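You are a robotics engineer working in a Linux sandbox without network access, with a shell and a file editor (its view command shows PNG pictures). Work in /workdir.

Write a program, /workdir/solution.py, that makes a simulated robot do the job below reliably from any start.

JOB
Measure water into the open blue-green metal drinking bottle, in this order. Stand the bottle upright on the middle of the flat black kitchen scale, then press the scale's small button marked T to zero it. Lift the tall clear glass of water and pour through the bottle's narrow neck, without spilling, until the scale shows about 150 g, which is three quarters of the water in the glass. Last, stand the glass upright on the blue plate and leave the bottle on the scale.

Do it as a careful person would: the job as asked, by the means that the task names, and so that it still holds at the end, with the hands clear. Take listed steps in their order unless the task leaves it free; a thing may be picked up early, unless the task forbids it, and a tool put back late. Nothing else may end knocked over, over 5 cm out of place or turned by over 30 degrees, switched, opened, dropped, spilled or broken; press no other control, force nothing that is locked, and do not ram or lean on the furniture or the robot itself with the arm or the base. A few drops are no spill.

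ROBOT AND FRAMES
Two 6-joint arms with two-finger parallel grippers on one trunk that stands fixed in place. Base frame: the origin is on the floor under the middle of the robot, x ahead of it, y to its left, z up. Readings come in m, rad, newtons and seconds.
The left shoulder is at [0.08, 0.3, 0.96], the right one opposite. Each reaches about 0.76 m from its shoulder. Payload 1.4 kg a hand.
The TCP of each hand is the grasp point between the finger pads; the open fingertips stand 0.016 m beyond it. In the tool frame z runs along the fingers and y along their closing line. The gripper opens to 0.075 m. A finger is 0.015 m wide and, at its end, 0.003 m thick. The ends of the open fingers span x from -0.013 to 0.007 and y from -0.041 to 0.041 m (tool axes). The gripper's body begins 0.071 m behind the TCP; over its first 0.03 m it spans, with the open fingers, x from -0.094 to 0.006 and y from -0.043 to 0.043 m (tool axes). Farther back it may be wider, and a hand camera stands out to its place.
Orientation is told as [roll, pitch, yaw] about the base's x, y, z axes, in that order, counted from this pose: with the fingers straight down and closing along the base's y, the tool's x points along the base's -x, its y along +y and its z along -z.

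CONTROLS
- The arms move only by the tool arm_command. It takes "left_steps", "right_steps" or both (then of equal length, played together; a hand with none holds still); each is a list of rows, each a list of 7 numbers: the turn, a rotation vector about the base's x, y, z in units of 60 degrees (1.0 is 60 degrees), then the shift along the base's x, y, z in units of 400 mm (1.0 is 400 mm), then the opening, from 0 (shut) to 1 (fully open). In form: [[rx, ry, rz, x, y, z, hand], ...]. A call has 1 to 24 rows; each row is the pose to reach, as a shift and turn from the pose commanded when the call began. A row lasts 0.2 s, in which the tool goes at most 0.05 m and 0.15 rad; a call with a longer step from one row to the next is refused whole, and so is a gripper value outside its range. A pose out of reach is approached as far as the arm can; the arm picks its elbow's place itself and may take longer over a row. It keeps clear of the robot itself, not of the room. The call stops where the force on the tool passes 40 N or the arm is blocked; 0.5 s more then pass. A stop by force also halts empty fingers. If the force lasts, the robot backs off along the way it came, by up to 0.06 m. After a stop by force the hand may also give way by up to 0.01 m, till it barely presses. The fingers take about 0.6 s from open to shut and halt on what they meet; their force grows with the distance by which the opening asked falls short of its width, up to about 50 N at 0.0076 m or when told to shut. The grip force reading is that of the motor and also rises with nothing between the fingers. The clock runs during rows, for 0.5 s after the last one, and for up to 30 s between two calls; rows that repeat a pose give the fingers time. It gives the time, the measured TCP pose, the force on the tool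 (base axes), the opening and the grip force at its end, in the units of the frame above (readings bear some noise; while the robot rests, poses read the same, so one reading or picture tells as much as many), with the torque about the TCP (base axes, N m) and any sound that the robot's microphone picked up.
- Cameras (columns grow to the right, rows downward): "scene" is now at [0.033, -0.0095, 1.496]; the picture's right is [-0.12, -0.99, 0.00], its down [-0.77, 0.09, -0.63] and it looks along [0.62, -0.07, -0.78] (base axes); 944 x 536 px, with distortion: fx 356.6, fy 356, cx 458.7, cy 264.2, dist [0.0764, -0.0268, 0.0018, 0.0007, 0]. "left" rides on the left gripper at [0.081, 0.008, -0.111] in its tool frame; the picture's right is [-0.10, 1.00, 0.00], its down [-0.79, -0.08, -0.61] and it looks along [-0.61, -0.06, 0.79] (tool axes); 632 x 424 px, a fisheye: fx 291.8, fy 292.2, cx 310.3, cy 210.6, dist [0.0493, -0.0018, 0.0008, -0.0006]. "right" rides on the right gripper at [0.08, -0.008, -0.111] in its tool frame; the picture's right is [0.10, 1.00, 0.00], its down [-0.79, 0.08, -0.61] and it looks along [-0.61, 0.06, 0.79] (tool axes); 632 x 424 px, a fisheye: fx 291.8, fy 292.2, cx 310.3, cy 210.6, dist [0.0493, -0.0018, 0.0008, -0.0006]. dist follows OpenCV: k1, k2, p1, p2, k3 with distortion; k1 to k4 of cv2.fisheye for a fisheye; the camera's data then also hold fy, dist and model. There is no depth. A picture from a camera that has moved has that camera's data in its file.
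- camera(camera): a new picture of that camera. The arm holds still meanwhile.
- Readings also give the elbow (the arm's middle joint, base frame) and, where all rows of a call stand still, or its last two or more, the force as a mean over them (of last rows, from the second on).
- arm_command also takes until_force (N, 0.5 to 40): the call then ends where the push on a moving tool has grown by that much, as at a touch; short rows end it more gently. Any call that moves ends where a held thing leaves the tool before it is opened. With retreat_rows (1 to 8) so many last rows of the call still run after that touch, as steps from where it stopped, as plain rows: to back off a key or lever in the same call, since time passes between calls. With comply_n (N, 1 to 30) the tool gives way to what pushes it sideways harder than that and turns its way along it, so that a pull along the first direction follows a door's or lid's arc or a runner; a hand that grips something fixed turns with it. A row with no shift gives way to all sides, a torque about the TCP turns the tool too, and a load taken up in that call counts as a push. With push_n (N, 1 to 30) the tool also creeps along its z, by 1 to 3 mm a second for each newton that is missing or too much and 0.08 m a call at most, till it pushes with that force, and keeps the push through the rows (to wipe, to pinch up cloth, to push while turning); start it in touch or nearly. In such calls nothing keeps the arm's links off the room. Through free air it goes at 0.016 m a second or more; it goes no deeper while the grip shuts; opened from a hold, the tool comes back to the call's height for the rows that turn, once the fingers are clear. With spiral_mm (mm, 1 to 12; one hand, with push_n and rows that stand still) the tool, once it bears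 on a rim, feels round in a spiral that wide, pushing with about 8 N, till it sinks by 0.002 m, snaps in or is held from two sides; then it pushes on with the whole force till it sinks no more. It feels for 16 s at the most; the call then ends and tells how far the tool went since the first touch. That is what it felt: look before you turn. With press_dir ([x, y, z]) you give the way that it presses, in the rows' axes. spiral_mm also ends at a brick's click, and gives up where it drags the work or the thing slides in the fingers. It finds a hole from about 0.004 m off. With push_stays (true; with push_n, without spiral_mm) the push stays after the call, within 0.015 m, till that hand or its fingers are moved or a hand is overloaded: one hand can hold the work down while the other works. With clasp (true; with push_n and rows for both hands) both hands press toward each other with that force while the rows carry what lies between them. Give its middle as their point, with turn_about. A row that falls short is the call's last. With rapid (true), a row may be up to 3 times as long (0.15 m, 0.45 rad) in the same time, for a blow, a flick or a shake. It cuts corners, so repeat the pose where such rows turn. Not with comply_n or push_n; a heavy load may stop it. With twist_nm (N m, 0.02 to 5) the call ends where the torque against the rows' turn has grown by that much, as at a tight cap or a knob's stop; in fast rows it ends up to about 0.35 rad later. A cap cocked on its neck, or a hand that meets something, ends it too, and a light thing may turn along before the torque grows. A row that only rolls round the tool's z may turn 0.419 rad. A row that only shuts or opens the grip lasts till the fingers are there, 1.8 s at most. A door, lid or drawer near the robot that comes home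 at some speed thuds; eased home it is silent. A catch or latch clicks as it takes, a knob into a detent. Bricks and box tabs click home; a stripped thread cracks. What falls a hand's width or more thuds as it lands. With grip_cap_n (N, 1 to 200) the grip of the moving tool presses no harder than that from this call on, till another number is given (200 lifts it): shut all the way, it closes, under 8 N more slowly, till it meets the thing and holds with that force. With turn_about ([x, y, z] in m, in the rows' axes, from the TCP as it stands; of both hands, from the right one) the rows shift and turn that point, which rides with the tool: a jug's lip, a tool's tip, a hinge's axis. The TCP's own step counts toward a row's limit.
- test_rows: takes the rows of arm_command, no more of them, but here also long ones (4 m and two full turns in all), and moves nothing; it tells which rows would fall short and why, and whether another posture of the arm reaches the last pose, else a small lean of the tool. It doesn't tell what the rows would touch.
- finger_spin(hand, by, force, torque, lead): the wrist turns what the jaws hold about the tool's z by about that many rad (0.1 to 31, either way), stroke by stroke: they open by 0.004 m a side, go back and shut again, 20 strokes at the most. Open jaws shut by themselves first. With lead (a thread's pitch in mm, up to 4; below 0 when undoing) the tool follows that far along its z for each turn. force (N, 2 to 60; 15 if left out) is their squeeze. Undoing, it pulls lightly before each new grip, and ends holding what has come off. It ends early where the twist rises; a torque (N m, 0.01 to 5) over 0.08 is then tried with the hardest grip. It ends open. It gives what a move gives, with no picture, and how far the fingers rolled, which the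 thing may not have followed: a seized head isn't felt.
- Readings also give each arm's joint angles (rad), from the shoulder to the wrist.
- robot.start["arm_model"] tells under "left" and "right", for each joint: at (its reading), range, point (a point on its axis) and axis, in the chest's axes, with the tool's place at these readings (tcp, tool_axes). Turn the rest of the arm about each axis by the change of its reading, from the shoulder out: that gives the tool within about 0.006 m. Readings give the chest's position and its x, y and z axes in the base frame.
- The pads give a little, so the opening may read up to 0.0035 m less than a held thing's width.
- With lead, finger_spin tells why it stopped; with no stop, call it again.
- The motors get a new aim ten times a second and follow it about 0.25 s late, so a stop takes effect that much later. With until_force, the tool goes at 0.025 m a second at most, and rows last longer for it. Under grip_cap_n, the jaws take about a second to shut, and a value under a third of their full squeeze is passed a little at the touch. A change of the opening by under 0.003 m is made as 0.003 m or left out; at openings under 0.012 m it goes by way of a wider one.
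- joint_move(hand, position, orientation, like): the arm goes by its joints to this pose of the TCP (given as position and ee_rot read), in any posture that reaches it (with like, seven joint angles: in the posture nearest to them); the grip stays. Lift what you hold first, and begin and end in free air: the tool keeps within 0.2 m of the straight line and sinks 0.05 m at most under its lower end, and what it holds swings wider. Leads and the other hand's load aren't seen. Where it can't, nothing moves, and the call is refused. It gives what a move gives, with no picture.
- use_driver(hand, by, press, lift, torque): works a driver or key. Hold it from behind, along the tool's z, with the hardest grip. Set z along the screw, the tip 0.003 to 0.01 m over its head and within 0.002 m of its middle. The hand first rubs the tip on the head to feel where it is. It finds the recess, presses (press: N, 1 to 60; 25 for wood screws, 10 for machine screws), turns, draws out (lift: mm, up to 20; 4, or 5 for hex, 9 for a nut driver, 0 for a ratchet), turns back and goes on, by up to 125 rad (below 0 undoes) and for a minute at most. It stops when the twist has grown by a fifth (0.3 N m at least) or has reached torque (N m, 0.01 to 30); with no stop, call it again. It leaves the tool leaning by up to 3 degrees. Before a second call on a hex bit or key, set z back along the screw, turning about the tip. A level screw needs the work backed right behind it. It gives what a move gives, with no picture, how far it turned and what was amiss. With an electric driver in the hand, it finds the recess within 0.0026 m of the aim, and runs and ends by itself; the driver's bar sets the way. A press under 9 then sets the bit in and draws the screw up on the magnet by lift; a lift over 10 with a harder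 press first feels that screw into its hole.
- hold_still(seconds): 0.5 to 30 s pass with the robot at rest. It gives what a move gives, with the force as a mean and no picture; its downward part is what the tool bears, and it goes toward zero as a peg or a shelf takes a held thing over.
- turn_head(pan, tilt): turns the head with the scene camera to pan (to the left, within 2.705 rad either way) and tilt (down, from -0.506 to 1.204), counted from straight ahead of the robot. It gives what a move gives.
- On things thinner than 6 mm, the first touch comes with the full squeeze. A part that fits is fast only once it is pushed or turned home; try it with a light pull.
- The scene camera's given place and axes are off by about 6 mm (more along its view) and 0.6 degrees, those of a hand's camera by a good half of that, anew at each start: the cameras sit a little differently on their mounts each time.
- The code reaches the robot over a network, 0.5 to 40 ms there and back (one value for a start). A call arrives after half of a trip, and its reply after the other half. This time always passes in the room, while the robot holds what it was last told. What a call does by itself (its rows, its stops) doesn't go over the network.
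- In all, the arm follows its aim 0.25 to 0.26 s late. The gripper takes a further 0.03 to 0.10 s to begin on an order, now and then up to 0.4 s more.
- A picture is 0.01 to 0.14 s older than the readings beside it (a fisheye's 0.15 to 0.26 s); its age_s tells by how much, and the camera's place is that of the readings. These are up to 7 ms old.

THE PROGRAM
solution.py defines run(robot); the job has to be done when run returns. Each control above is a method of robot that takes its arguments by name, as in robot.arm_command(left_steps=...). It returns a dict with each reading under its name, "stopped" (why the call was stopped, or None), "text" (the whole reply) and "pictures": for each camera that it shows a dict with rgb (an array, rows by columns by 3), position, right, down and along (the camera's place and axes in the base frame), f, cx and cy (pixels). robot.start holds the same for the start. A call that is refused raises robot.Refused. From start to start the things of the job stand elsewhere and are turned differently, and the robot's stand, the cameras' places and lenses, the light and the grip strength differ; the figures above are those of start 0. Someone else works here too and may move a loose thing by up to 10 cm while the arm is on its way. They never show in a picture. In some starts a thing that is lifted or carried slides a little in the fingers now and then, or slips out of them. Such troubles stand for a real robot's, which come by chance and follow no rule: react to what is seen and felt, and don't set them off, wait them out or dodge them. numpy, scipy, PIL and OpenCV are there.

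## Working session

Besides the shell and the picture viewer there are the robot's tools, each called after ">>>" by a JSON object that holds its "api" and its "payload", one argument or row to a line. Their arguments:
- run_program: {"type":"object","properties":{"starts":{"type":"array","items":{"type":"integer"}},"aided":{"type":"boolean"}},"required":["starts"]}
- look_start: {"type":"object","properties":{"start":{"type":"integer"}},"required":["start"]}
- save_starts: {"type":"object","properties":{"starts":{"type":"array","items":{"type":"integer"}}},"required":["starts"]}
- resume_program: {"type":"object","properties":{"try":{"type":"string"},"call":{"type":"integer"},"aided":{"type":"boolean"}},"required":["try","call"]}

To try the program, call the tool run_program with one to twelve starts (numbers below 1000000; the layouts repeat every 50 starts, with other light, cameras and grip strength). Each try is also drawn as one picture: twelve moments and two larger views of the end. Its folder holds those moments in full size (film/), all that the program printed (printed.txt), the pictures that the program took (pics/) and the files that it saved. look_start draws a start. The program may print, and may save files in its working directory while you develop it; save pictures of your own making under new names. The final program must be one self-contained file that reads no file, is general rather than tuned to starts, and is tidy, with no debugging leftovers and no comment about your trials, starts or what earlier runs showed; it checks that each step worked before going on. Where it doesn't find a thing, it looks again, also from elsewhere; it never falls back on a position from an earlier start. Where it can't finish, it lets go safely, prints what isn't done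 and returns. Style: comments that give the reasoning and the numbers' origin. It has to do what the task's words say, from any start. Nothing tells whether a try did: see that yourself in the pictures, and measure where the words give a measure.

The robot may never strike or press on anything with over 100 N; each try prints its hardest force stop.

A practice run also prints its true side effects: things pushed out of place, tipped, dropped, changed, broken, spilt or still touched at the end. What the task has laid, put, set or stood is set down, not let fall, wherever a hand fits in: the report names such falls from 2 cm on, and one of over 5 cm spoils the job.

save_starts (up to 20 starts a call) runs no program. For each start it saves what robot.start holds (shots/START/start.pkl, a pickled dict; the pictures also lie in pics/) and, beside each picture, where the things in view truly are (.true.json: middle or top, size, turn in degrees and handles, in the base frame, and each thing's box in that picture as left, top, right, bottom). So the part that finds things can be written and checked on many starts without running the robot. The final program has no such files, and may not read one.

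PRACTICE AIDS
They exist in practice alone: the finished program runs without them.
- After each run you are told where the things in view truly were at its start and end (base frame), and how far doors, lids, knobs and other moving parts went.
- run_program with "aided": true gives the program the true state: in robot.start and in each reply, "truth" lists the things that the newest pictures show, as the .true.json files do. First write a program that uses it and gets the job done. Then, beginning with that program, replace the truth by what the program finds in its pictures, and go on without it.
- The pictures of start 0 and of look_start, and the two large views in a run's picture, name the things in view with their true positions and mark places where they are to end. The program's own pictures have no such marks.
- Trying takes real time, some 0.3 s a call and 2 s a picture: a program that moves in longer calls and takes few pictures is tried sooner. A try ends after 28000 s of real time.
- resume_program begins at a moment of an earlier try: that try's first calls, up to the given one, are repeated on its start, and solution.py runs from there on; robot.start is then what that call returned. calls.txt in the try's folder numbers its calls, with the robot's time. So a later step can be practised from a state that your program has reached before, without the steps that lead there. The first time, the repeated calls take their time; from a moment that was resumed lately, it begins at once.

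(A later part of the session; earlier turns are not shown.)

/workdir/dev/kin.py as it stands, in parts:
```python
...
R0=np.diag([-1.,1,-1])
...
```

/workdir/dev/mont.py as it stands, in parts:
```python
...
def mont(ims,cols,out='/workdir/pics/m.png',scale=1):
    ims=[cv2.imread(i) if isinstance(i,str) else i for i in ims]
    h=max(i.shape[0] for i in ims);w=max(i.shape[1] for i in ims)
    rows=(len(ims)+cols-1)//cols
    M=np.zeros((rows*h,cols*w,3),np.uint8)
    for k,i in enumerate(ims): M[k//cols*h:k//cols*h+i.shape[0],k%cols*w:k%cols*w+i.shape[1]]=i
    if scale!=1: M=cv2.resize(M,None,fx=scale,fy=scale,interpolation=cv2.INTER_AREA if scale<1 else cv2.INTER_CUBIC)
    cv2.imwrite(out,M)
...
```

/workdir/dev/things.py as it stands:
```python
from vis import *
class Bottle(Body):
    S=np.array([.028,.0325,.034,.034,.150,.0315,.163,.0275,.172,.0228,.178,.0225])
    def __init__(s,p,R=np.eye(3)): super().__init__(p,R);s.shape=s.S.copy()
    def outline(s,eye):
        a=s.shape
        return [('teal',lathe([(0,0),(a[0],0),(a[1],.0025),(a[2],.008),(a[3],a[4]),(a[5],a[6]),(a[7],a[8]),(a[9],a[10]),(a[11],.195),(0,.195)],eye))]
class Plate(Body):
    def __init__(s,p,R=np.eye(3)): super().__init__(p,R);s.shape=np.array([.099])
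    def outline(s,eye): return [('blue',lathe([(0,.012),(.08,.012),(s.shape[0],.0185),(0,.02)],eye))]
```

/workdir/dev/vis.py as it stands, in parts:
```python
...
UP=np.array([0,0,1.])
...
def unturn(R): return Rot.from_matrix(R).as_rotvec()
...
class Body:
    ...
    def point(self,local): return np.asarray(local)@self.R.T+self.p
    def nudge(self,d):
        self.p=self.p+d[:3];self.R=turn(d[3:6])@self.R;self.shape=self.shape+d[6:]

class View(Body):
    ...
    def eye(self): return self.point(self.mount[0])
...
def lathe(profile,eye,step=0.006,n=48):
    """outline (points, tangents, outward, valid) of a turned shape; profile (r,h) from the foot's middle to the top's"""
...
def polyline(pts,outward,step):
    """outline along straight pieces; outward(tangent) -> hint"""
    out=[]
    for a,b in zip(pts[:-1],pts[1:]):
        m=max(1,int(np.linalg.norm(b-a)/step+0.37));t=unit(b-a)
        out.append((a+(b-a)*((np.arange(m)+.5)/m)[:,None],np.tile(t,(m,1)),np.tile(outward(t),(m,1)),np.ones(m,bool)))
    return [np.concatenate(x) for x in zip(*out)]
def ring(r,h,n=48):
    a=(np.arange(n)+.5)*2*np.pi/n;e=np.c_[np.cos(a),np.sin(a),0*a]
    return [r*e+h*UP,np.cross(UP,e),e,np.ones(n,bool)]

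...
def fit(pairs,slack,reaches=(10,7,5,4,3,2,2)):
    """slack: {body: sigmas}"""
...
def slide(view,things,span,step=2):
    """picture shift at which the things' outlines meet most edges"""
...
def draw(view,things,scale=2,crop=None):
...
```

View /workdir/pics/m.png

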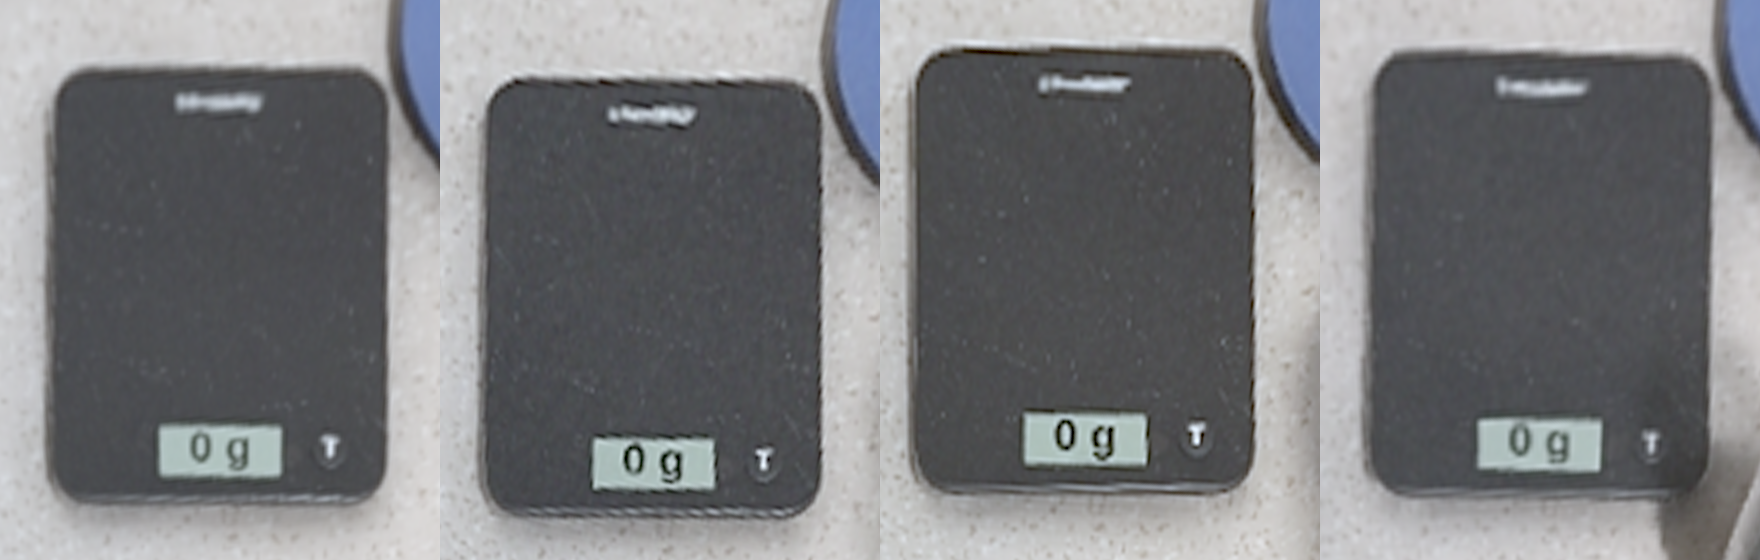

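```bash
cd /workdir; cat >> dev/things.py <<'E'
class Scale(Body):
    def __init__(s,p,R=np.eye(3)): super().__init__(p,R);s.shape=np.array([.11,.085,.02,.013,-.086,.013,.031,.0185])
    def outline(s,eye):
        L,W,r,low,dx,dl,dw,dz=s.shape
        pts=[];
        for k,(sx,sy) in enumerate(((1,1),(-1,1),(-1,-1),(1,-1))):
            pts+=[(sx*(L-r)+r*np.cos(a),sy*(W-r)+r*np.sin(a),.018) for a in (k+np.linspace(0,1,5))*np.pi/2]
        out=lambda t:np.cross(t,UP)
        P,T,O,ok=polyline(np.array(pts+pts[:1]),out,0.008)
        near=((eye-P)*O).sum(1)>0;P[near,2]=low
        box=np.array([(dx+a*dl,b*dw,dz) for a,b in((1,1),(-1,1),(-1,-1),(1,-1),(1,1))])
        return [('dark',[P,T,O,ok]),('lcd',polyline(box,out,0.004))]
class Glass(Body):
    S=np.array([.085,.015,.0265,.029,.031])
    def __init__(s,p,R=np.eye(3)): super().__init__(p,R);s.shape=s.S.copy();s.rim=False
    def outline(s,eye):
        level,floor,r0,r1,rr=s.shape
        o=[('dark',lathe([(0,floor),(r0,floor),(r0+(r1-r0)*(level-floor)/(.15-floor),level),(0,level)],eye,0.004,64))]
        if s.rim: o.append(('line',ring(rr,.15)))
        return o
E
cat > dev/cal1.py <<'E'
import sys;sys.path.insert(0,'dev')
from things import *;from mont import mont
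from kin import R0
import pickle,json
np.set_printoptions(precision=4,suppress=True,linewidth=200)
pairs=[];slack={};B=Bottle([0,0,0]);
res=[];ims=[];shs=[]
for s in range(40):
    st=pickle.load(open(f'shots/{s}/start.pkl','rb'));v=View(st['pictures']['scene'])
    t={x['name']:x for x in json.load(open(f'shots/{s}/pics/000_scene.true.json'))['things']}
    if 'kitchen scale' not in t or 'drinking bottle' not in t: continue
    c=lambda n:np.r_[t[n]['centre'][:2],.91]
    sc=Scale(c('kitchen scale'));b=Bottle(c('drinking bottle'));pl=Plate(sc.p+[.125,-.19,0]);th=[sc,b,pl]
    p0,R_=v.p.copy(),v.R.copy()
    g=fit([(v,x) for x in th],{v:[.006]*3+[.012]*3,sc:[0]*6+[.002]*8,pl:[0]*6+[.002]})
    res.append(np.r_[(v.p-p0)*1000,np.degrees(unturn(v.R@R_.T))]);shs.append(np.r_[sc.shape,pl.shape])
    if s in(0,27): print(g,fit.rms);ims.append(draw(v,th,3,(940,480)))
print(np.mean(res,0),np.std(res,0));print(np.median(shs,0),np.std(shs,0))
L=pickle.load(open('runs/003_start0/log.pkl','rb'))
b=Bottle([.598,.198,.91]);sc=Scale([.68,.05,.91]);pl=Plate([.805,-.14,.91]);gl=Glass([.583,-.177,.91]);V=[]
for i in range(1,7):
    h='left' if i<4 else 'right';pic=L[i]['pictures'][h];v=View(pic)
    mR=np.array([[-0.0973,-0.7868,-0.6094],[0.9953,-0.0771,-0.0593],[-0.0003,-0.6123,0.7906]]) if h=='left' else np.array([[0.0976,-0.7868,-0.6094],[0.9952,0.077,0.0599],[-0.0002,-0.6123,0.7906]])
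    R=v.R@mR.T;v=View(pic,(v.p-R@[.0805,.008 if h=='left' else -.008,-.111],R));v.p0,v.R0=v.p.copy(),v.R.copy()
    th=[b,sc,pl,gl];S=slide(v,th,40);ax=v.R@v.mount[1];d=ax@np.array([S[1],-S[0],0])/292;e=v.eye;v.nudge(np.r_[0,0,0,d]);v.p+=e-v.eye
    g=fit([(v,x) for x in th],{v:[.01]*3+[.06]*3},(14,10,7,5,4,3,2,2));V.append(v)
    print(h,S,g,round(fit.rms,2),(v.p-v.p0)*1000,np.degrees(unturn(v.R@v.R0.T)))
g=fit([(v,x) for v in V for x in th],{**{v:[.01]*3+[.06]*3 for v in V},b:[0]*6+[.002,.002,.0003,.0003,.005]+[.002]*7,gl:[0]*6+[.01,.005,.002,.003,0]},(6,5,4,3,2,2,2))
print(b.shape,gl.shape,fit.rms)
for v in V: print((v.p-v.p0)*1000,np.degrees(unturn(v.R@v.R0.T)))
ims+=[draw(V[i],th,1.5)[:480] for i in(0,2,3,5)]
mont(ims,2)
E
python3 dev/cal1.py
```

```text
[(134, 134), (122, 122), (40, 48)] 0.32131994872058284
[(115, 134), (103, 124), (46, 48)] 0.3043393044017639
[-0.437  -1.2426 -0.3838  0.0063  0.0493 -0.0361] [4.0316 2.7668 5.2448 0.3039 0.2426 0.365 ]
[ 0.1088  0.0847  0.0202  0.0116 -0.0861  0.0125  0.0304  0.0185  0.0997] [0.0003 0.0006 0.0002 0.0003 0.0002 0.0002 0.0003 0.0002 0.0007]
left [-6 14] [(97, 112), (67, 134), (49, 54), (62, 98)] 0.64 [ -1.2192   4.2997 -13.5799] [-0.9451  3.7031  1.824 ]
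left [-2 16] [(115, 116), (60, 134), (38, 54), (48, 94)] 0.6 [  5.5333   0.9611 -13.7114] [-1.1597  3.966   0.6022]
left [-4 24] [(91, 111), (55, 134), (36, 54), (29, 47)] 0.51 [  4.2147   1.8221 -16.5781] [-0.8374  5.3816 -0.1054]
right [8 4] [(108, 118), (81, 134), (32, 54), (39, 98)] 0.44 [ 0.2498 -4.8554 -8.5168] [ 1.1068  2.3072 -1.6788]
right [4 4] [(91, 116), (28, 134), (0, 54), (40, 94)] 0.51 [12.3986  0.5222  5.6539] [-0.4941  4.4186  0.7493]
right [2 6] [(69, 112), (35, 134), (2, 54), (68, 90)] 0.42 [16.6574  3.7634 -9.0631] [1.2979 3.0665 1.759 ]
[0.03   0.0319 0.0337 0.0336 0.1492 0.031  0.1633 0.0269 0.1715 0.0228 0.1776 0.0223] [0.0911 0.0139 0.0285 0.0297 0.031 ] 0.4667330054871757
[ -0.5077   5.0959 -14.1657] [-0.9689  3.5824  1.5046]
[  5.5111   1.4058 -14.6241] [-1.0672  3.7299  0.3395]
[  5.1874   1.4578 -16.4862] [-0.6715  5.1861  0.0056]
[-4.884  -1.6164 -5.4316] [ 0.6151  2.3337 -2.489 ]
[1.316  0.4178 7.4354] [-0.8443  4.4234 -0.6412]
[ 1.9364  1.486  -8.9675] [ 1.0957  3.0906 -0.2615]
```

View /workdir/pics/m.png

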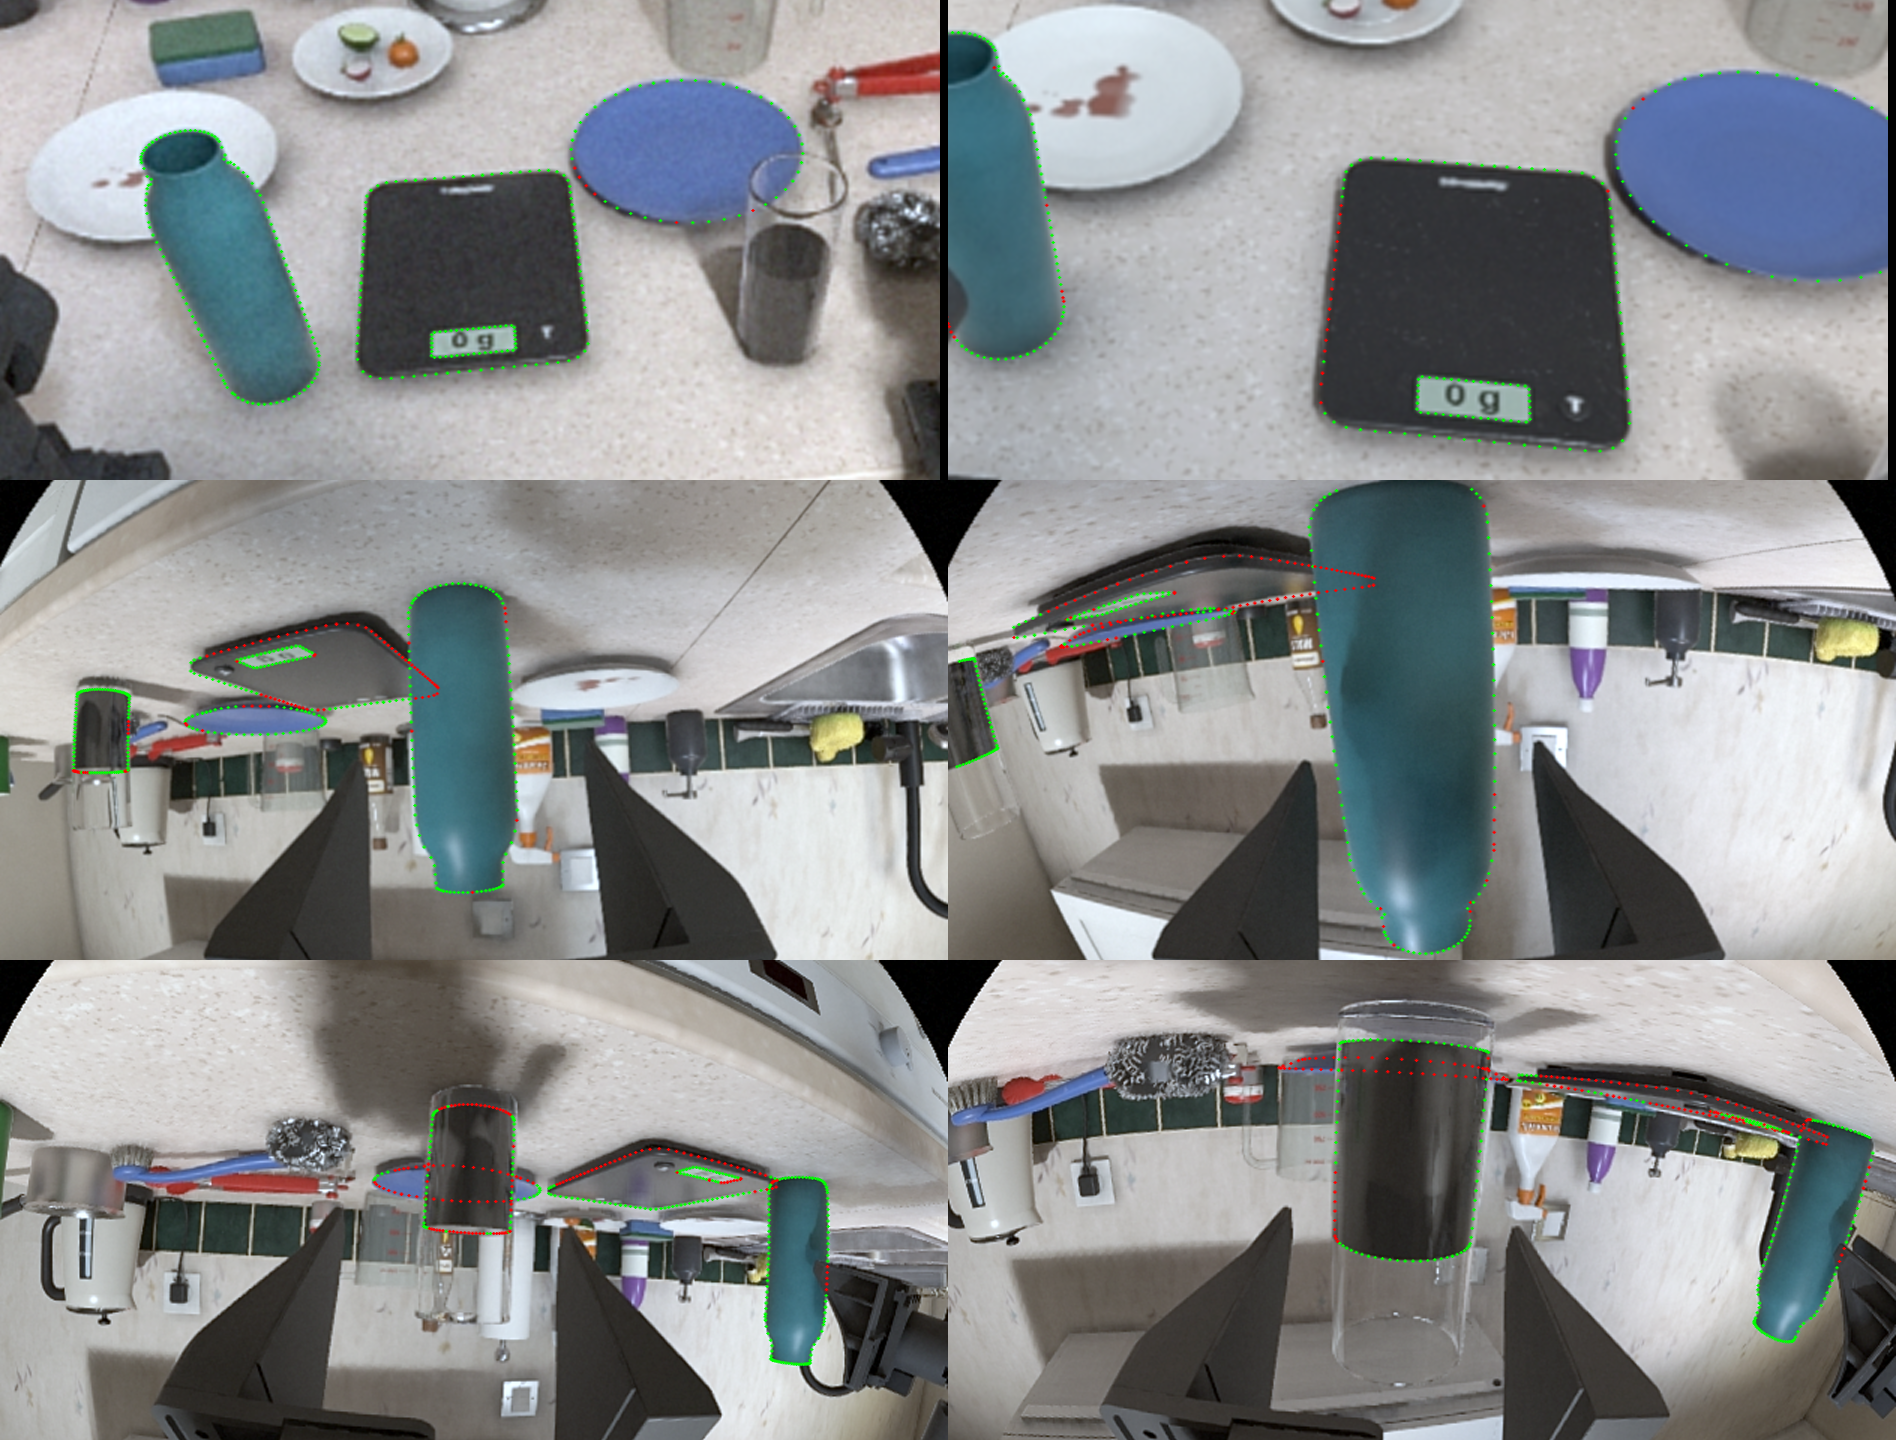

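```bash
cd /workdir; sed -i 's/S=np.array(\[.028,.0325,.034,.034,.150,.0315,.163,.0275,.172,.0228,.178,.0225\])/S=np.array([.030,.032,.0337,.0336,.1492,.031,.1633,.0269,.1715,.0228,.1776,.0223])/; s/\[.11,.085,.02,.013,-.086,.013,.031,.0185\]/[.109,.0847,.02,.012,-.086,.0125,.0304,.0185]/; s/np.array(\[.099\])/np.array([.0997])/; s/\[.085,.015,.0265,.029,.031\]/[.09,.014,.0285,.0297,.031]/' dev/things.py
cat > dev/ctl.py <<'E'
import pickle,time
from things import *
np.set_printoptions(precision=4,suppress=True,linewidth=200)
R0=np.diag([-1.,1,-1]);LOG=[]
def att(yaw,down,roll=0):
    return Rot.from_euler('ZYX',[yaw,np.radians(down),np.radians(roll)]).as_matrix()@np.array([[0,0,1.],[0,1,0],[-1,0,0]])
def flat(az): return np.array([np.cos(az),np.sin(az),0])
class Arm:
    def __init__(s,robot,hand):
        s.r=robot;s.h=hand;s.last=robot.start;s.open=min(1,s.last[hand+'_opening']/.0749) if s.last[hand+'_opening']>.072 else 0;s.sg=1 if hand=='left' else -1
        s.ep=np.array([0,0,-.008]);s.eR=np.eye(3);s.mount=None
    def read(s):
        return np.array(s.last[s.h+'_position']),Rot.from_euler('xyz',s.last[s.h+'_ee_rot']).as_matrix()@R0
    def pose(s):
        p,R=s.read();return p+s.ep,R@s.eR
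    def az(s,p): return np.arctan2(p[1]-s.sg*.3,p[0]-.06)
    def by(s,dp,dr=np.zeros(3),step=0.035,turnstep=0.12,rest=0,**kw):
        n=int(min(24-rest,max(1,np.ceil(np.linalg.norm(dp)/step),np.ceil(np.linalg.norm(dr)/turnstep))))
        rows=[list(dr*f/np.radians(60))+list(dp*f/0.4)+[s.open] for f in [i/n for i in range(1,n+1)]+[1]*rest]
        s.last=s.r.arm_command(**{s.h+'_steps':[[float(x) for x in r] for r in rows]},**kw)
        print(' ',s.h,'n',n,'t',s.last['clock'],'dp',np.round(dp*1000,1),'p',s.read()[0],s.last['stopped'],s.last[s.h+'_contact_force'],s.last[s.h+'_opening'],s.last[s.h+'_grip_force'])
    def to(s,p,R,tol=None,**kw):
        for i in range(6 if tol else 1):
            q,Q=s.pose()
            if i and np.linalg.norm(p-q)<tol and np.linalg.norm(unturn(R@Q.T))<.012: break
            s.by(p-q,unturn(R@Q.T),**kw)
    def grip(s,o,**kw): s.open=o;s.by(np.zeros(3),rest=3,**kw)
    def look(s,tag=''):
        s.last=s.r.hold_still(seconds=0.5)
        r=s.r.camera(camera=s.h);LOG.append(dict(tag=tag,cam=s.h,pic=r['pictures'][s.h],read=s.last,truth=r.get('truth')))
        v=View(r['pictures'][s.h],s.read(),s.mount);v.p,v.R=s.pose();return v
    def learn(s,v):
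        p,R=s.read();s.ep=v.p-p;s.eR=R.T@v.R;print('   err',s.ep*1000,np.degrees(unturn(v.R@R.T)))
def scene(robot,tag,last=None):
    r=robot.camera(camera='scene');LOG.append(dict(tag=tag,cam='scene',pic=r['pictures']['scene'],read=last,truth=r.get('truth')));return r
def aim(v,th,span=30):
    S=slide(v,th,span);d=v.R@v.mount[1]@np.array([S[1],-S[0],0])/292;e=v.eye;v.nudge(np.r_[0,0,0,d]);v.p+=e-v.eye
def tr(r,n):
    for t in r['truth']:
        if t['name']==n: return t
E
cat > solution.py <<'E'
import sys
sys.path.insert(0,'/workdir/dev')
from ctl import *
def run(robot):
    try: job(robot)
    finally: pickle.dump(LOG,open('log.pkl','wb'))
def job(robot):
    L=Arm(robot,'left');Rr=Arm(robot,'right')
    def park(a): a.to(np.array([0.25,a.sg*0.40,1.08]),att(a.sg*0.45,25))
    for a in(L,Rr):
        a.to(np.array([0.26,a.sg*0.36,1.05]),a.pose()[1]);park(a)
        for o in(0,.5,1): a.grip(o);a.look('finger')
    r=scene(robot,'survey');c=lambda n:np.r_[tr(r,n)['centre'][:2],.91]
    sc=Scale(c('kitchen scale'));b=Bottle(c('drinking bottle'));pl=Plate(sc.p+[.125,-.19,0]);gl=Glass(c('tall glass'))
    a=L;az=a.az(b.p);g=b.p+[0,0,.115]
    a.to(g-.12*flat(az)+[0,0,.01],att(az,22))
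    for d in(.06,.035,.035,None):
        v=a.look('bottle');aim(v,[b]);print(fit([(v,b),(v,pl)],{v:[.01]*3+[.05]*3}));a.learn(v)
        a.to(g-(d or 0)*flat(az),att(az,12),tol=.003)
    a.look('bottle in');a.grip(0);a.look('bottle held')
    a.to(g+[0,0,.045],att(az,12));a.look('bottle up')
    pan=sc.point([.018,0,.018]);az=a.az(pan)
    a.to(pan+[0,0,.115+.025],att(az,12),step=.02,tol=.004);a.look('bottle over');print(tr(scene(robot,'bottle over'),'drinking bottle'))
    a.by(np.array([0,0,-.06]),step=.005,until_force=4);print(a.last['text']);a.look('bottle down');print(tr(scene(robot,'bottle down'),'drinking bottle'))
    a.grip(1);a.look('bottle free');a.by(-.09*flat(az)+[0,0,.01],step=.02);a.look('bottle left')
    a.to(np.array([.33,.27,1.1]),att(-.2,20));park(a)
    r=scene(robot,'placed');print(tr(r,'drinking bottle'));b=Bottle(np.r_[tr(r,'drinking bottle')['centre'][:2],.928])
    a=Rr;T=sc.point([-.086,-.055,.021]);az=a.az(T);a.grip(0)
    a.to(np.array([.3,-.2,1.2]),att(az,30));a.to(T+[-.06,0,.22],att(az,35))
    for off,dn in(([-.03,-.015,.1],40),([-.01,-.005,.06],45),([0,0,.03],45)):
        a.to(T+off,att(az,dn),tol=.004);v=a.look('button');aim(v,[b,sc],30);print(fit([(v,b),(v,sc)],{v:[.01]*3+[.05]*3}));a.learn(v)
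    scene(robot,'button')
    R=att(az,45);a.to(T+[0,0,.015]-R@[-.003,0,.016],R,tol=.002);a.look('button')
    a.by(np.array([0,0,-.04]),step=.004,until_force=5);print(a.last['text']);a.look('pressed');print(tr(scene(robot,'pressed'),'kitchen scale tare button'))
    a.by(np.array([-.02,0,.1]));a.look('after');a.by(np.array([-.1,0,.12]));a.to(np.array([.3,-.2,1.2]),att(az,30));a.open=1
    az=a.az(gl.p);g=gl.p+[0,0,.095]
    a.to(g-.17*flat(az)+[0,0,.1],att(az,25));a.to(g-.12*flat(az)+[0,0,.01],att(az,22))
    for d in(.06,.035,.035,None):
        v=a.look('glass');aim(v,[gl,b]);print(fit([(v,b),(v,gl)],{v:[.01]*3+[.05]*3,gl:[0]*6+[.01]}),gl.shape);a.learn(v)
        a.to(g-(d or 0)*flat(az),att(az,12),tol=.003)
    a.look('glass in');a.grip(0);a.look('glass held')
    a.to(g+[0,0,.05],att(az,12),step=.015);a.look('glass up');print(tr(scene(robot,'glass up'),'tall glass'))
E
```

```text
(no output)
```

>>> {"api": "run_program", "payload": {
  "starts": [0],
  "aided": true
}}

```text
start 0: the program crashed; ended at 25 s after 23 calls; force stops 0; side effects: none; picture: runs/004_start0/film.png
truly, at the start (base frame, m): drinking bottle middle [0.598, 0.198, 1.007], turned -147.0 degrees; kitchen scale pan top [0.698, 0.05, 0.928], turned -90.0 degrees; kitchen scale tare button middle [0.594, -0.005, 0.929], slid to -0.0 (shut 0.0, open 0.002); tall glass middle [0.583, -0.177, 0.985], turned -112.0 degrees; side plate middle [0.805, -0.14, 0.92], turned -90.0 degrees; dishwasher power button middle [0.477, 0.288, 0.771], slid to -0.0 (shut 0.0, open 0.002); dishwasher program dial middle [0.468, 0.228, 0.777], turned to 0.0 degrees (shut 0.0, open 240.0); steel scourer middle [0.68, -0.3, 0.926]; dishwasher start button middle [0.477, -0.052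, 0.771], slid to -0.0 (shut 0.0, open 0.002); mug middle [0.6, -0.618, 0.957], turned -90.0 degrees; top drawer middle [0.686, -0.51, 0.778], slid to 0.0 (shut 0.0, open 0.475); kitchen scale middle [0.68, 0.05, 0.919], turned -90.0 degrees; dish brush middle [0.77, -0.42, 0.93], turned -90.0 degrees; teaspoon middle [0.8, -0.27, 0.917], turned -5.0 degrees; second drawer middle [0.686, -0.51, 0.634], slid to 0.0 (shut 0.0, open 0.475); side plate middle [0.835, 0.31, 0.92], turned -90.0 degrees
truly, at the end (base frame, m): drinking bottle middle [0.598, 0.198, 1.007], turned -147.0 degrees; kitchen scale pan top [0.698, 0.05, 0.928], turned -90.0 degrees; kitchen scale tare button middle [0.594, -0.005, 0.929], slid to -0.0 (shut 0.0, open 0.002); tall glass middle [0.583, -0.177, 0.985], turned -112.0 degrees; side plate middle [0.805, -0.14, 0.92], turned -90.0 degrees; dishwasher power button middle [0.477, 0.288, 0.771], slid to -0.0 (shut 0.0, open 0.002); dishwasher program dial middle [0.468, 0.228, 0.777], turned to 0.0 degrees (shut 0.0, open 240.0); mug middle [0.6, -0.618, 0.957], turned -90.0 degrees
truly, parts that move: kitchen scale tare button slides from 0 (shut) to 2 (open) mm: -0 at the start, -0 to -0 on the way, -0 at the end; dishwasher power button slides from 0 (shut) to 2 (open) mm: -0 at the start, -0 to -0 on the way, -0 at the end; dishwasher program dial turns from 0 (shut) to 240 (open) degrees: 0 at the start, 0 to 0 on the way, 0 at the end; dishwasher start button slides from 0 (shut) to 2 (open) mm: -0 at the start, -0 to -0 on the way, -0 at the end; top drawer slides from 0 (shut) to 475 (open) mm: 0 at the start, 0 to 0 on the way, 0 at the end; second drawer slides from 0 (shut) to 475 (open) mm: 0 at the start, 0 to 0 on the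 way, 0 at the end
  left n 7 t 2.0 dp [-139.1   57.3  171.3] p [0.2757 0.3532 1.0333] None [-0.4, -0.9, -1.8] 0.0749 0.0
  left n 11 t 4.7 dp [-25.7  46.8  54.7] p [0.249  0.4    1.0927] None [0.3, 0.8, 1.3] 0.0749 0.0
  left n 1 t 6.4 dp [0. 0. 0.] p [0.2489 0.4003 1.0932] None [-0.3, 0.6, 0.9] 0.0 38.7
  left n 1 t 9.0 dp [0. 0. 0.] p [0.2491 0.3999 1.0931] None [-0.8, 1.1, 1.1] 0.038 0.2
  left n 1 t 11.5 dp [0. 0. 0.] p [0.249  0.4001 1.093 ] None [0.2, 0.2, 0.7] 0.0749 0.0
  right n 7 t 14.5 dp [-138.6  -57.5  172.9] p [ 0.277  -0.3527  1.0324] None [0.4, 1.4, -1.4] 0.0749 0.0
  right n 11 t 17.2 dp [-27.  -47.3  55.6] p [ 0.2486 -0.4001  1.0929] None [0.1, 1.1, 3.8] 0.0749 0.0
  right n 1 t 19.1 dp [0. 0. 0.] p [ 0.2487 -0.3999  1.0928] None [-0.6, -0.3, 1.0] 0.0 35.2
  right n 1 t 21.7 dp [0. 0. 0.] p [ 0.2486 -0.4001  1.0927] None [-0.4, 2.8, 0.9] 0.038 0.1
  right n 1 t 24.2 dp [0. 0. 0.] p [ 0.2488 -0.3997  1.0926] None [-1.1, -0.1, 1.4] 0.0749 0.0
Traceback (most recent call last):
  File "solution.py", line 5, in run
    try: job(robot)
         ~~~^^^^^^^
  File "solution.py", line 14, in job
    sc=Scale(c('kitchen scale'));b=Bottle(c('drinking bottle'));pl=Plate(sc.p+[.125,-.19,0]);gl=Glass(c('tall glass'))
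             ~^^^^^^^^^^^^^^^^^
  File "solution.py", line 13, in <lambda>
    r=scene(robot,'survey');c=lambda n:np.r_[tr(r,n)['centre'][:2],.91]
                                             ~~~~~~~^^^^^^^^^^
TypeError: 'NoneType' object is not subscriptable
```

```bash
cd /workdir; python3 -c "
import pickle
for l in pickle.load(open('runs/004_start0/log.pkl','rb')): print(l['tag'],l['cam'],[t['name'][:12] for t in l['truth']])
for l in pickle.load(open('runs/003_start0/log.pkl','rb')): print(list(l['pictures']),[t['name'][:12] for t in l['truth']])
"; ls runs/004_start0/pics
```

```text
finger left ['drinking bot', 'kitchen scal', 'kitchen scal', 'tall glass', 'side plate', 'steel scoure', 'dishwasher s', 'mug', 'top drawer', 'dishwasher p', 'dish brush', 'dishwasher p', 'teaspoon', 'second drawe']
finger left ['drinking bot', 'kitchen scal', 'kitchen scal', 'tall glass', 'side plate', 'steel scoure', 'dishwasher s', 'mug', 'top drawer', 'dishwasher p', 'dish brush', 'dishwasher p', 'teaspoon', 'second drawe']
finger left ['drinking bot', 'kitchen scal', 'kitchen scal', 'tall glass', 'side plate', 'steel scoure', 'dishwasher s', 'mug', 'top drawer', 'dishwasher p', 'dish brush', 'dishwasher p', 'teaspoon', 'second drawe']
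finger right ['drinking bot', 'kitchen scal', 'kitchen scal', 'tall glass', 'side plate', 'dishwasher p', 'dishwasher p', 'mug']
finger right ['drinking bot', 'kitchen scal', 'kitchen scal', 'tall glass', 'side plate', 'dishwasher p', 'dishwasher p', 'mug']
finger right ['drinking bot', 'kitchen scal', 'kitchen scal', 'tall glass', 'side plate', 'dishwasher p', 'dishwasher p', 'mug']
survey scene ['drinking bot', 'kitchen scal', 'kitchen scal', 'tall glass', 'side plate', 'dishwasher p', 'dishwasher p', 'mug']
['scene'] ['drinking bot', 'kitchen scal', 'kitchen scal', 'tall glass', 'side plate', 'dishwasher p', 'dishwasher p', 'mug', 'steel scoure']
['left'] ['drinking bot', 'kitchen scal', 'kitchen scal', 'tall glass', 'side plate', 'dishwasher p', 'dishwasher p', 'kitchen scal', 'dishwasher s', 'mug', 'side plate', 'steel scoure']
['left'] ['drinking bot', 'kitchen scal', 'kitchen scal', 'tall glass', 'side plate', 'dishwasher p', 'dishwasher p', 'kitchen scal', 'dishwasher s', 'side plate', 'mug', 'steel scoure']
['left'] ['drinking bot', 'kitchen scal', 'kitchen scal', 'tall glass', 'side plate', 'kitchen scal', 'dishwasher p', 'dishwasher p', 'side plate', 'dishwasher s', 'mug', 'radish top', 'steel scoure']
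['right'] ['drinking bot', 'kitchen scal', 'kitchen scal', 'tall glass', 'side plate', 'kitchen scal', 'dishwasher p', 'dishwasher p', 'steel scoure', 'dishwasher s', 'side plate', 'teaspoon', 'dish brush', 'radish top', 'mug']
['right'] ['drinking bot', 'kitchen scal', 'kitchen scal', 'tall glass', 'side plate', 'kitchen scal', 'steel scoure', 'dishwasher p', 'dishwasher p', 'dishwasher s', 'side plate', 'teaspoon', 'dish brush', 'mug', 'radish top', 'top drawer']
['right'] ['drinking bot', 'kitchen scal', 'kitchen scal', 'tall glass', 'side plate', 'steel scoure', 'kitchen scal', 'dishwasher p', 'dishwasher p', 'dishwasher s', 'teaspoon', 'side plate', 'dish brush', 'top drawer', 'mug', 'radish top']
['scene'] ['drinking bot', 'kitchen scal', 'kitchen scal', 'tall glass', 'side plate', 'steel scoure', 'kitchen scal', 'dishwasher p', 'dishwasher p', 'dishwasher s', 'teaspoon', 'side plate', 'dish brush', 'top drawer', 'radish top', 'mug']
000_left.json
000_left.png
000_right.json
000_right.png
000_scene.json
000_scene.png
006_left.json
006_left.png
009_left.json
009_left.png
013_left.json
013_left.png
019_right.json
019_right.png
023_right.json
023_right.png
026_right.json
026_right.png
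027_scene.json
027_scene.png
```

```bash
cd /workdir; sed -i "s/c=lambda n:np.r_\[tr(r,n)/c=lambda n:np.r_[tr(robot.start,n)/" solution.py; python3 - <<'E'
s=open('solution.py').read()
s=s.replace("""        for o in(0,.5,1): a.grip(o);a.look('finger')\n""","")
open('solution.py','w').write(s)
E
```

```text
(no output)
```

>>> {"api": "run_program", "payload": {
  "starts": [0],
  "aided": true
}}

```text
start 0: the program ran to its end; ended at 87 s after 104 calls; force stops 0; side effects: tall glass is still touched; picture: runs/005_start0/film.png
truly, at the start (base frame, m): drinking bottle middle [0.598, 0.198, 1.007], turned -147.0 degrees; kitchen scale pan top [0.698, 0.05, 0.928], turned -90.0 degrees; kitchen scale tare button middle [0.594, -0.005, 0.929], slid to -0.0 (shut 0.0, open 0.002); tall glass middle [0.583, -0.177, 0.985], turned -112.0 degrees; side plate middle [0.805, -0.14, 0.92], turned -90.0 degrees; dishwasher power button middle [0.477, 0.288, 0.771], slid to -0.0 (shut 0.0, open 0.002); dishwasher program dial middle [0.468, 0.228, 0.777], turned to 0.0 degrees (shut 0.0, open 240.0); steel scourer middle [0.68, -0.3, 0.926]; dishwasher start button middle [0.477, -0.052, 0.771], slid to -0.0 (shut 0.0, open 0.002); mug middle [0.6, -0.618, 0.957], turned -90.0 degrees; top drawer middle [0.686, -0.51, 0.778], slid to 0.0 (shut 0.0, open 0.475); kitchen scale middle [0.68, 0.05, 0.919], turned -90.0 degrees; dish brush middle [0.77, -0.42, 0.93], turned -90.0 degrees; teaspoon middle [0.8, -0.27, 0.917], turned -5.0 degrees; second drawer middle [0.686, -0.51, 0.634], slid to 0.0 (shut 0.0, open 0.475); side plate middle [0.835, 0.31, 0.92], turned -90.0 degrees
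truly, at the end (base frame, m): drinking bottle middle [0.693, 0.054, 1.025], turned -158.0 degrees; kitchen scale pan top [0.698, 0.05, 0.928], turned -90.0 degrees; kitchen scale tare button middle [0.594, -0.005, 0.929], slid to -0.0 (shut 0.0, open 0.002); tall glass middle [0.576, -0.182, 0.988], turned -112.0 degrees; side plate middle [0.805, -0.14, 0.92], turned -90.0 degrees; steel scourer middle [0.68, -0.3, 0.926]; kitchen scale middle [0.68, 0.05, 0.919], turned -90.0 degrees; teaspoon middle [0.8, -0.27, 0.917], turned -5.0 degrees; dishwasher start button middle [0.477, -0.052, 0.771], slid to -0.0 (shut 0.0, open 0.002); dish brush middle [0.77, -0.42, 0.93], turned -90.0 degrees; dishwasher power button middle [0.477, 0.288, 0.771], slid to -0.0 (shut 0.0, open 0.002); measuring jug middle [0.975, -0.21, 0.982], turned -90.0 degrees; tongs middle [0.905, -0.415, 0.925], turned -87.0 degrees; dishwasher program dial middle [0.468, 0.228, 0.777], turned to 0.0 degrees (shut 0.0, open 240.0); top drawer middle [0.686, -0.51, 0.778], slid to 0.0 (shut 0.0, open 0.475); mug middle [0.6, -0.618, 0.957], turned -90.0 degrees
truly, parts that move: kitchen scale tare button slides from 0 (shut) to 2 (open) mm: -0 at the start, -0 to 0.9 on the way, -0 at the end; dishwasher power button slides from 0 (shut) to 2 (open) mm: -0 at the start, -0 to -0 on the way, -0 at the end; dishwasher program dial turns from 0 (shut) to 240 (open) degrees: 0 at the start, 0 to 0 on the way, 0 at the end; dishwasher start button slides from 0 (shut) to 2 (open) mm: -0 at the start, -0 to -0 on the way, -0 at the end; top drawer slides from 0 (shut) to 475 (open) mm: 0 at the start, 0 to 0 on the way, 0 at the end; second drawer slides from 0 (shut) to 475 (open) mm: 0 at the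 start, 0 to 0 on the way, 0 at the end
2038, 1.1538]
right joints allow a turn about the tool's z of: [2.094, -2.094]
chest position: [0.0, -0.0001, 0.96]
chest axes: [[1.0, 0.0, 0.0], [0.0, 1.0, 0.0], [0.0, 0.0, 1.0]]
head pan, tilt: [-0.119, 0.892]
stopped in row 3 (right hand): the force on the tool changed by as much as was asked; the commanded pose now lies on the row's line, as far along as the tool got
{'name': 'kitchen scale tare button', 'centre': [0.594, -0.005, 0.929], 'handles': [[0.594, -0.005, 0.93]], 'moves': 'slides', 'axis': [0.0, 0.0, -1.0], 'now': 0.0004, 'shut_open': [0.0, 0.002]}
  right n 3 t 65.0 dp [-20.   0. 100.] p [ 0.5664 -0.013   1.0661] None [-11.5, -6.9, -7.2] 0.0 32.7
  right n 5 t 67.3 dp [-100.    0.  120.] p [ 0.4927 -0.0124  1.15  ] None [-3.6, -2.4, -2.0] 0.0 33.2
  right n 8 t 69.6 dp [-189.9 -186.7   56.9] p [ 0.3042 -0.197   1.2084] None [2.3, -1.0, 4.4] 0.0 33.1
  right n 5 t 71.1 dp [116.1 -18.  -96.5] p [ 0.4171 -0.2145  1.1136] None [1.1, -0.2, 4.0] 0.0749 0.0
  right n 4 t 72.4 dp [ 51.9  10.9 -91.7] p [ 0.47   -0.2044  1.0218] None [-2.4, 0.3, 1.0] 0.0749 0.1
[(71, 112), (93, 98)] [0.0901 0.014  0.0285 0.0297 0.031 ]
   err [  5.071    2.675  -10.1176] [1.2736 2.3215 0.0106]
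  right n 2 t 74.4 dp [49.5 11.  -6.3] p [ 0.5175 -0.1944  1.0103] None [-3.6, -1.2, 1.1] 0.0749 0.1
  right n 1 t 75.1 dp [2.  1.  4.8] p [ 0.5196 -0.1939  1.0135] None [-2.6, -1.5, -0.2] 0.0749 0.1
[(98, 110), (84, 94)] [0.0907 0.014  0.0285 0.0297 0.031 ]
   err [ 4.7066  2.6689 -9.7321] [ 1.3579  2.431  -0.1213]
  right n 1 t 76.9 dp [24.5  6.5  1.2] p [ 0.5452 -0.1888  1.0183] None [-7.3, 0.0, 0.0] 0.0749 0.2
  right n 1 t 77.6 dp [-1.   1.1 -3.6] p [ 0.5449 -0.1876  1.0147] None [-7.1, -1.1, -1.5] 0.0749 0.0
[(95, 112), (78, 94)] [0.0905 0.014  0.0285 0.0297 0.031 ]
   err [ 4.7071  3.0205 -9.7165] [ 1.319   2.4155 -0.118 ]
  right n 1 t 79.3 dp [-0.5 -0.7 -0.1] p [ 0.5448 -0.1875  1.0149] None [-1.0, -0.4, -0.3] 0.0749 0.1
[(98, 112), (78, 94)] [0.0908 0.014  0.0285 0.0297 0.031 ]
   err [ 4.2823  3.1828 -9.7298] [ 1.29    2.4518 -0.1268]
  right n 1 t 81.1 dp [33.9  7.3 -0.2] p [ 0.5768 -0.1807  1.0148] None [-7.3, -1.4, 0.3] 0.0749 0.1
  right n 1 t 83.7 dp [0. 0. 0.] p [ 0.577  -0.1791  1.0151] None [-4.7, -0.3, 0.3] 0.0616 49.7
  right n 4 t 86.2 dp [ 1.7 -1.1 49.6] p [ 0.5734 -0.1819  1.0204] None [0.9, 0.5, -9.1] 0.0616 49.9
{'name': 'tall glass', 'centre': [0.576, -0.182, 0.988], 'size': [0.064, 0.062, 0.15], 'yaw': -112.0, 'tilt': 7, 'foot_top_z': [0.908, 1.068]}
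```

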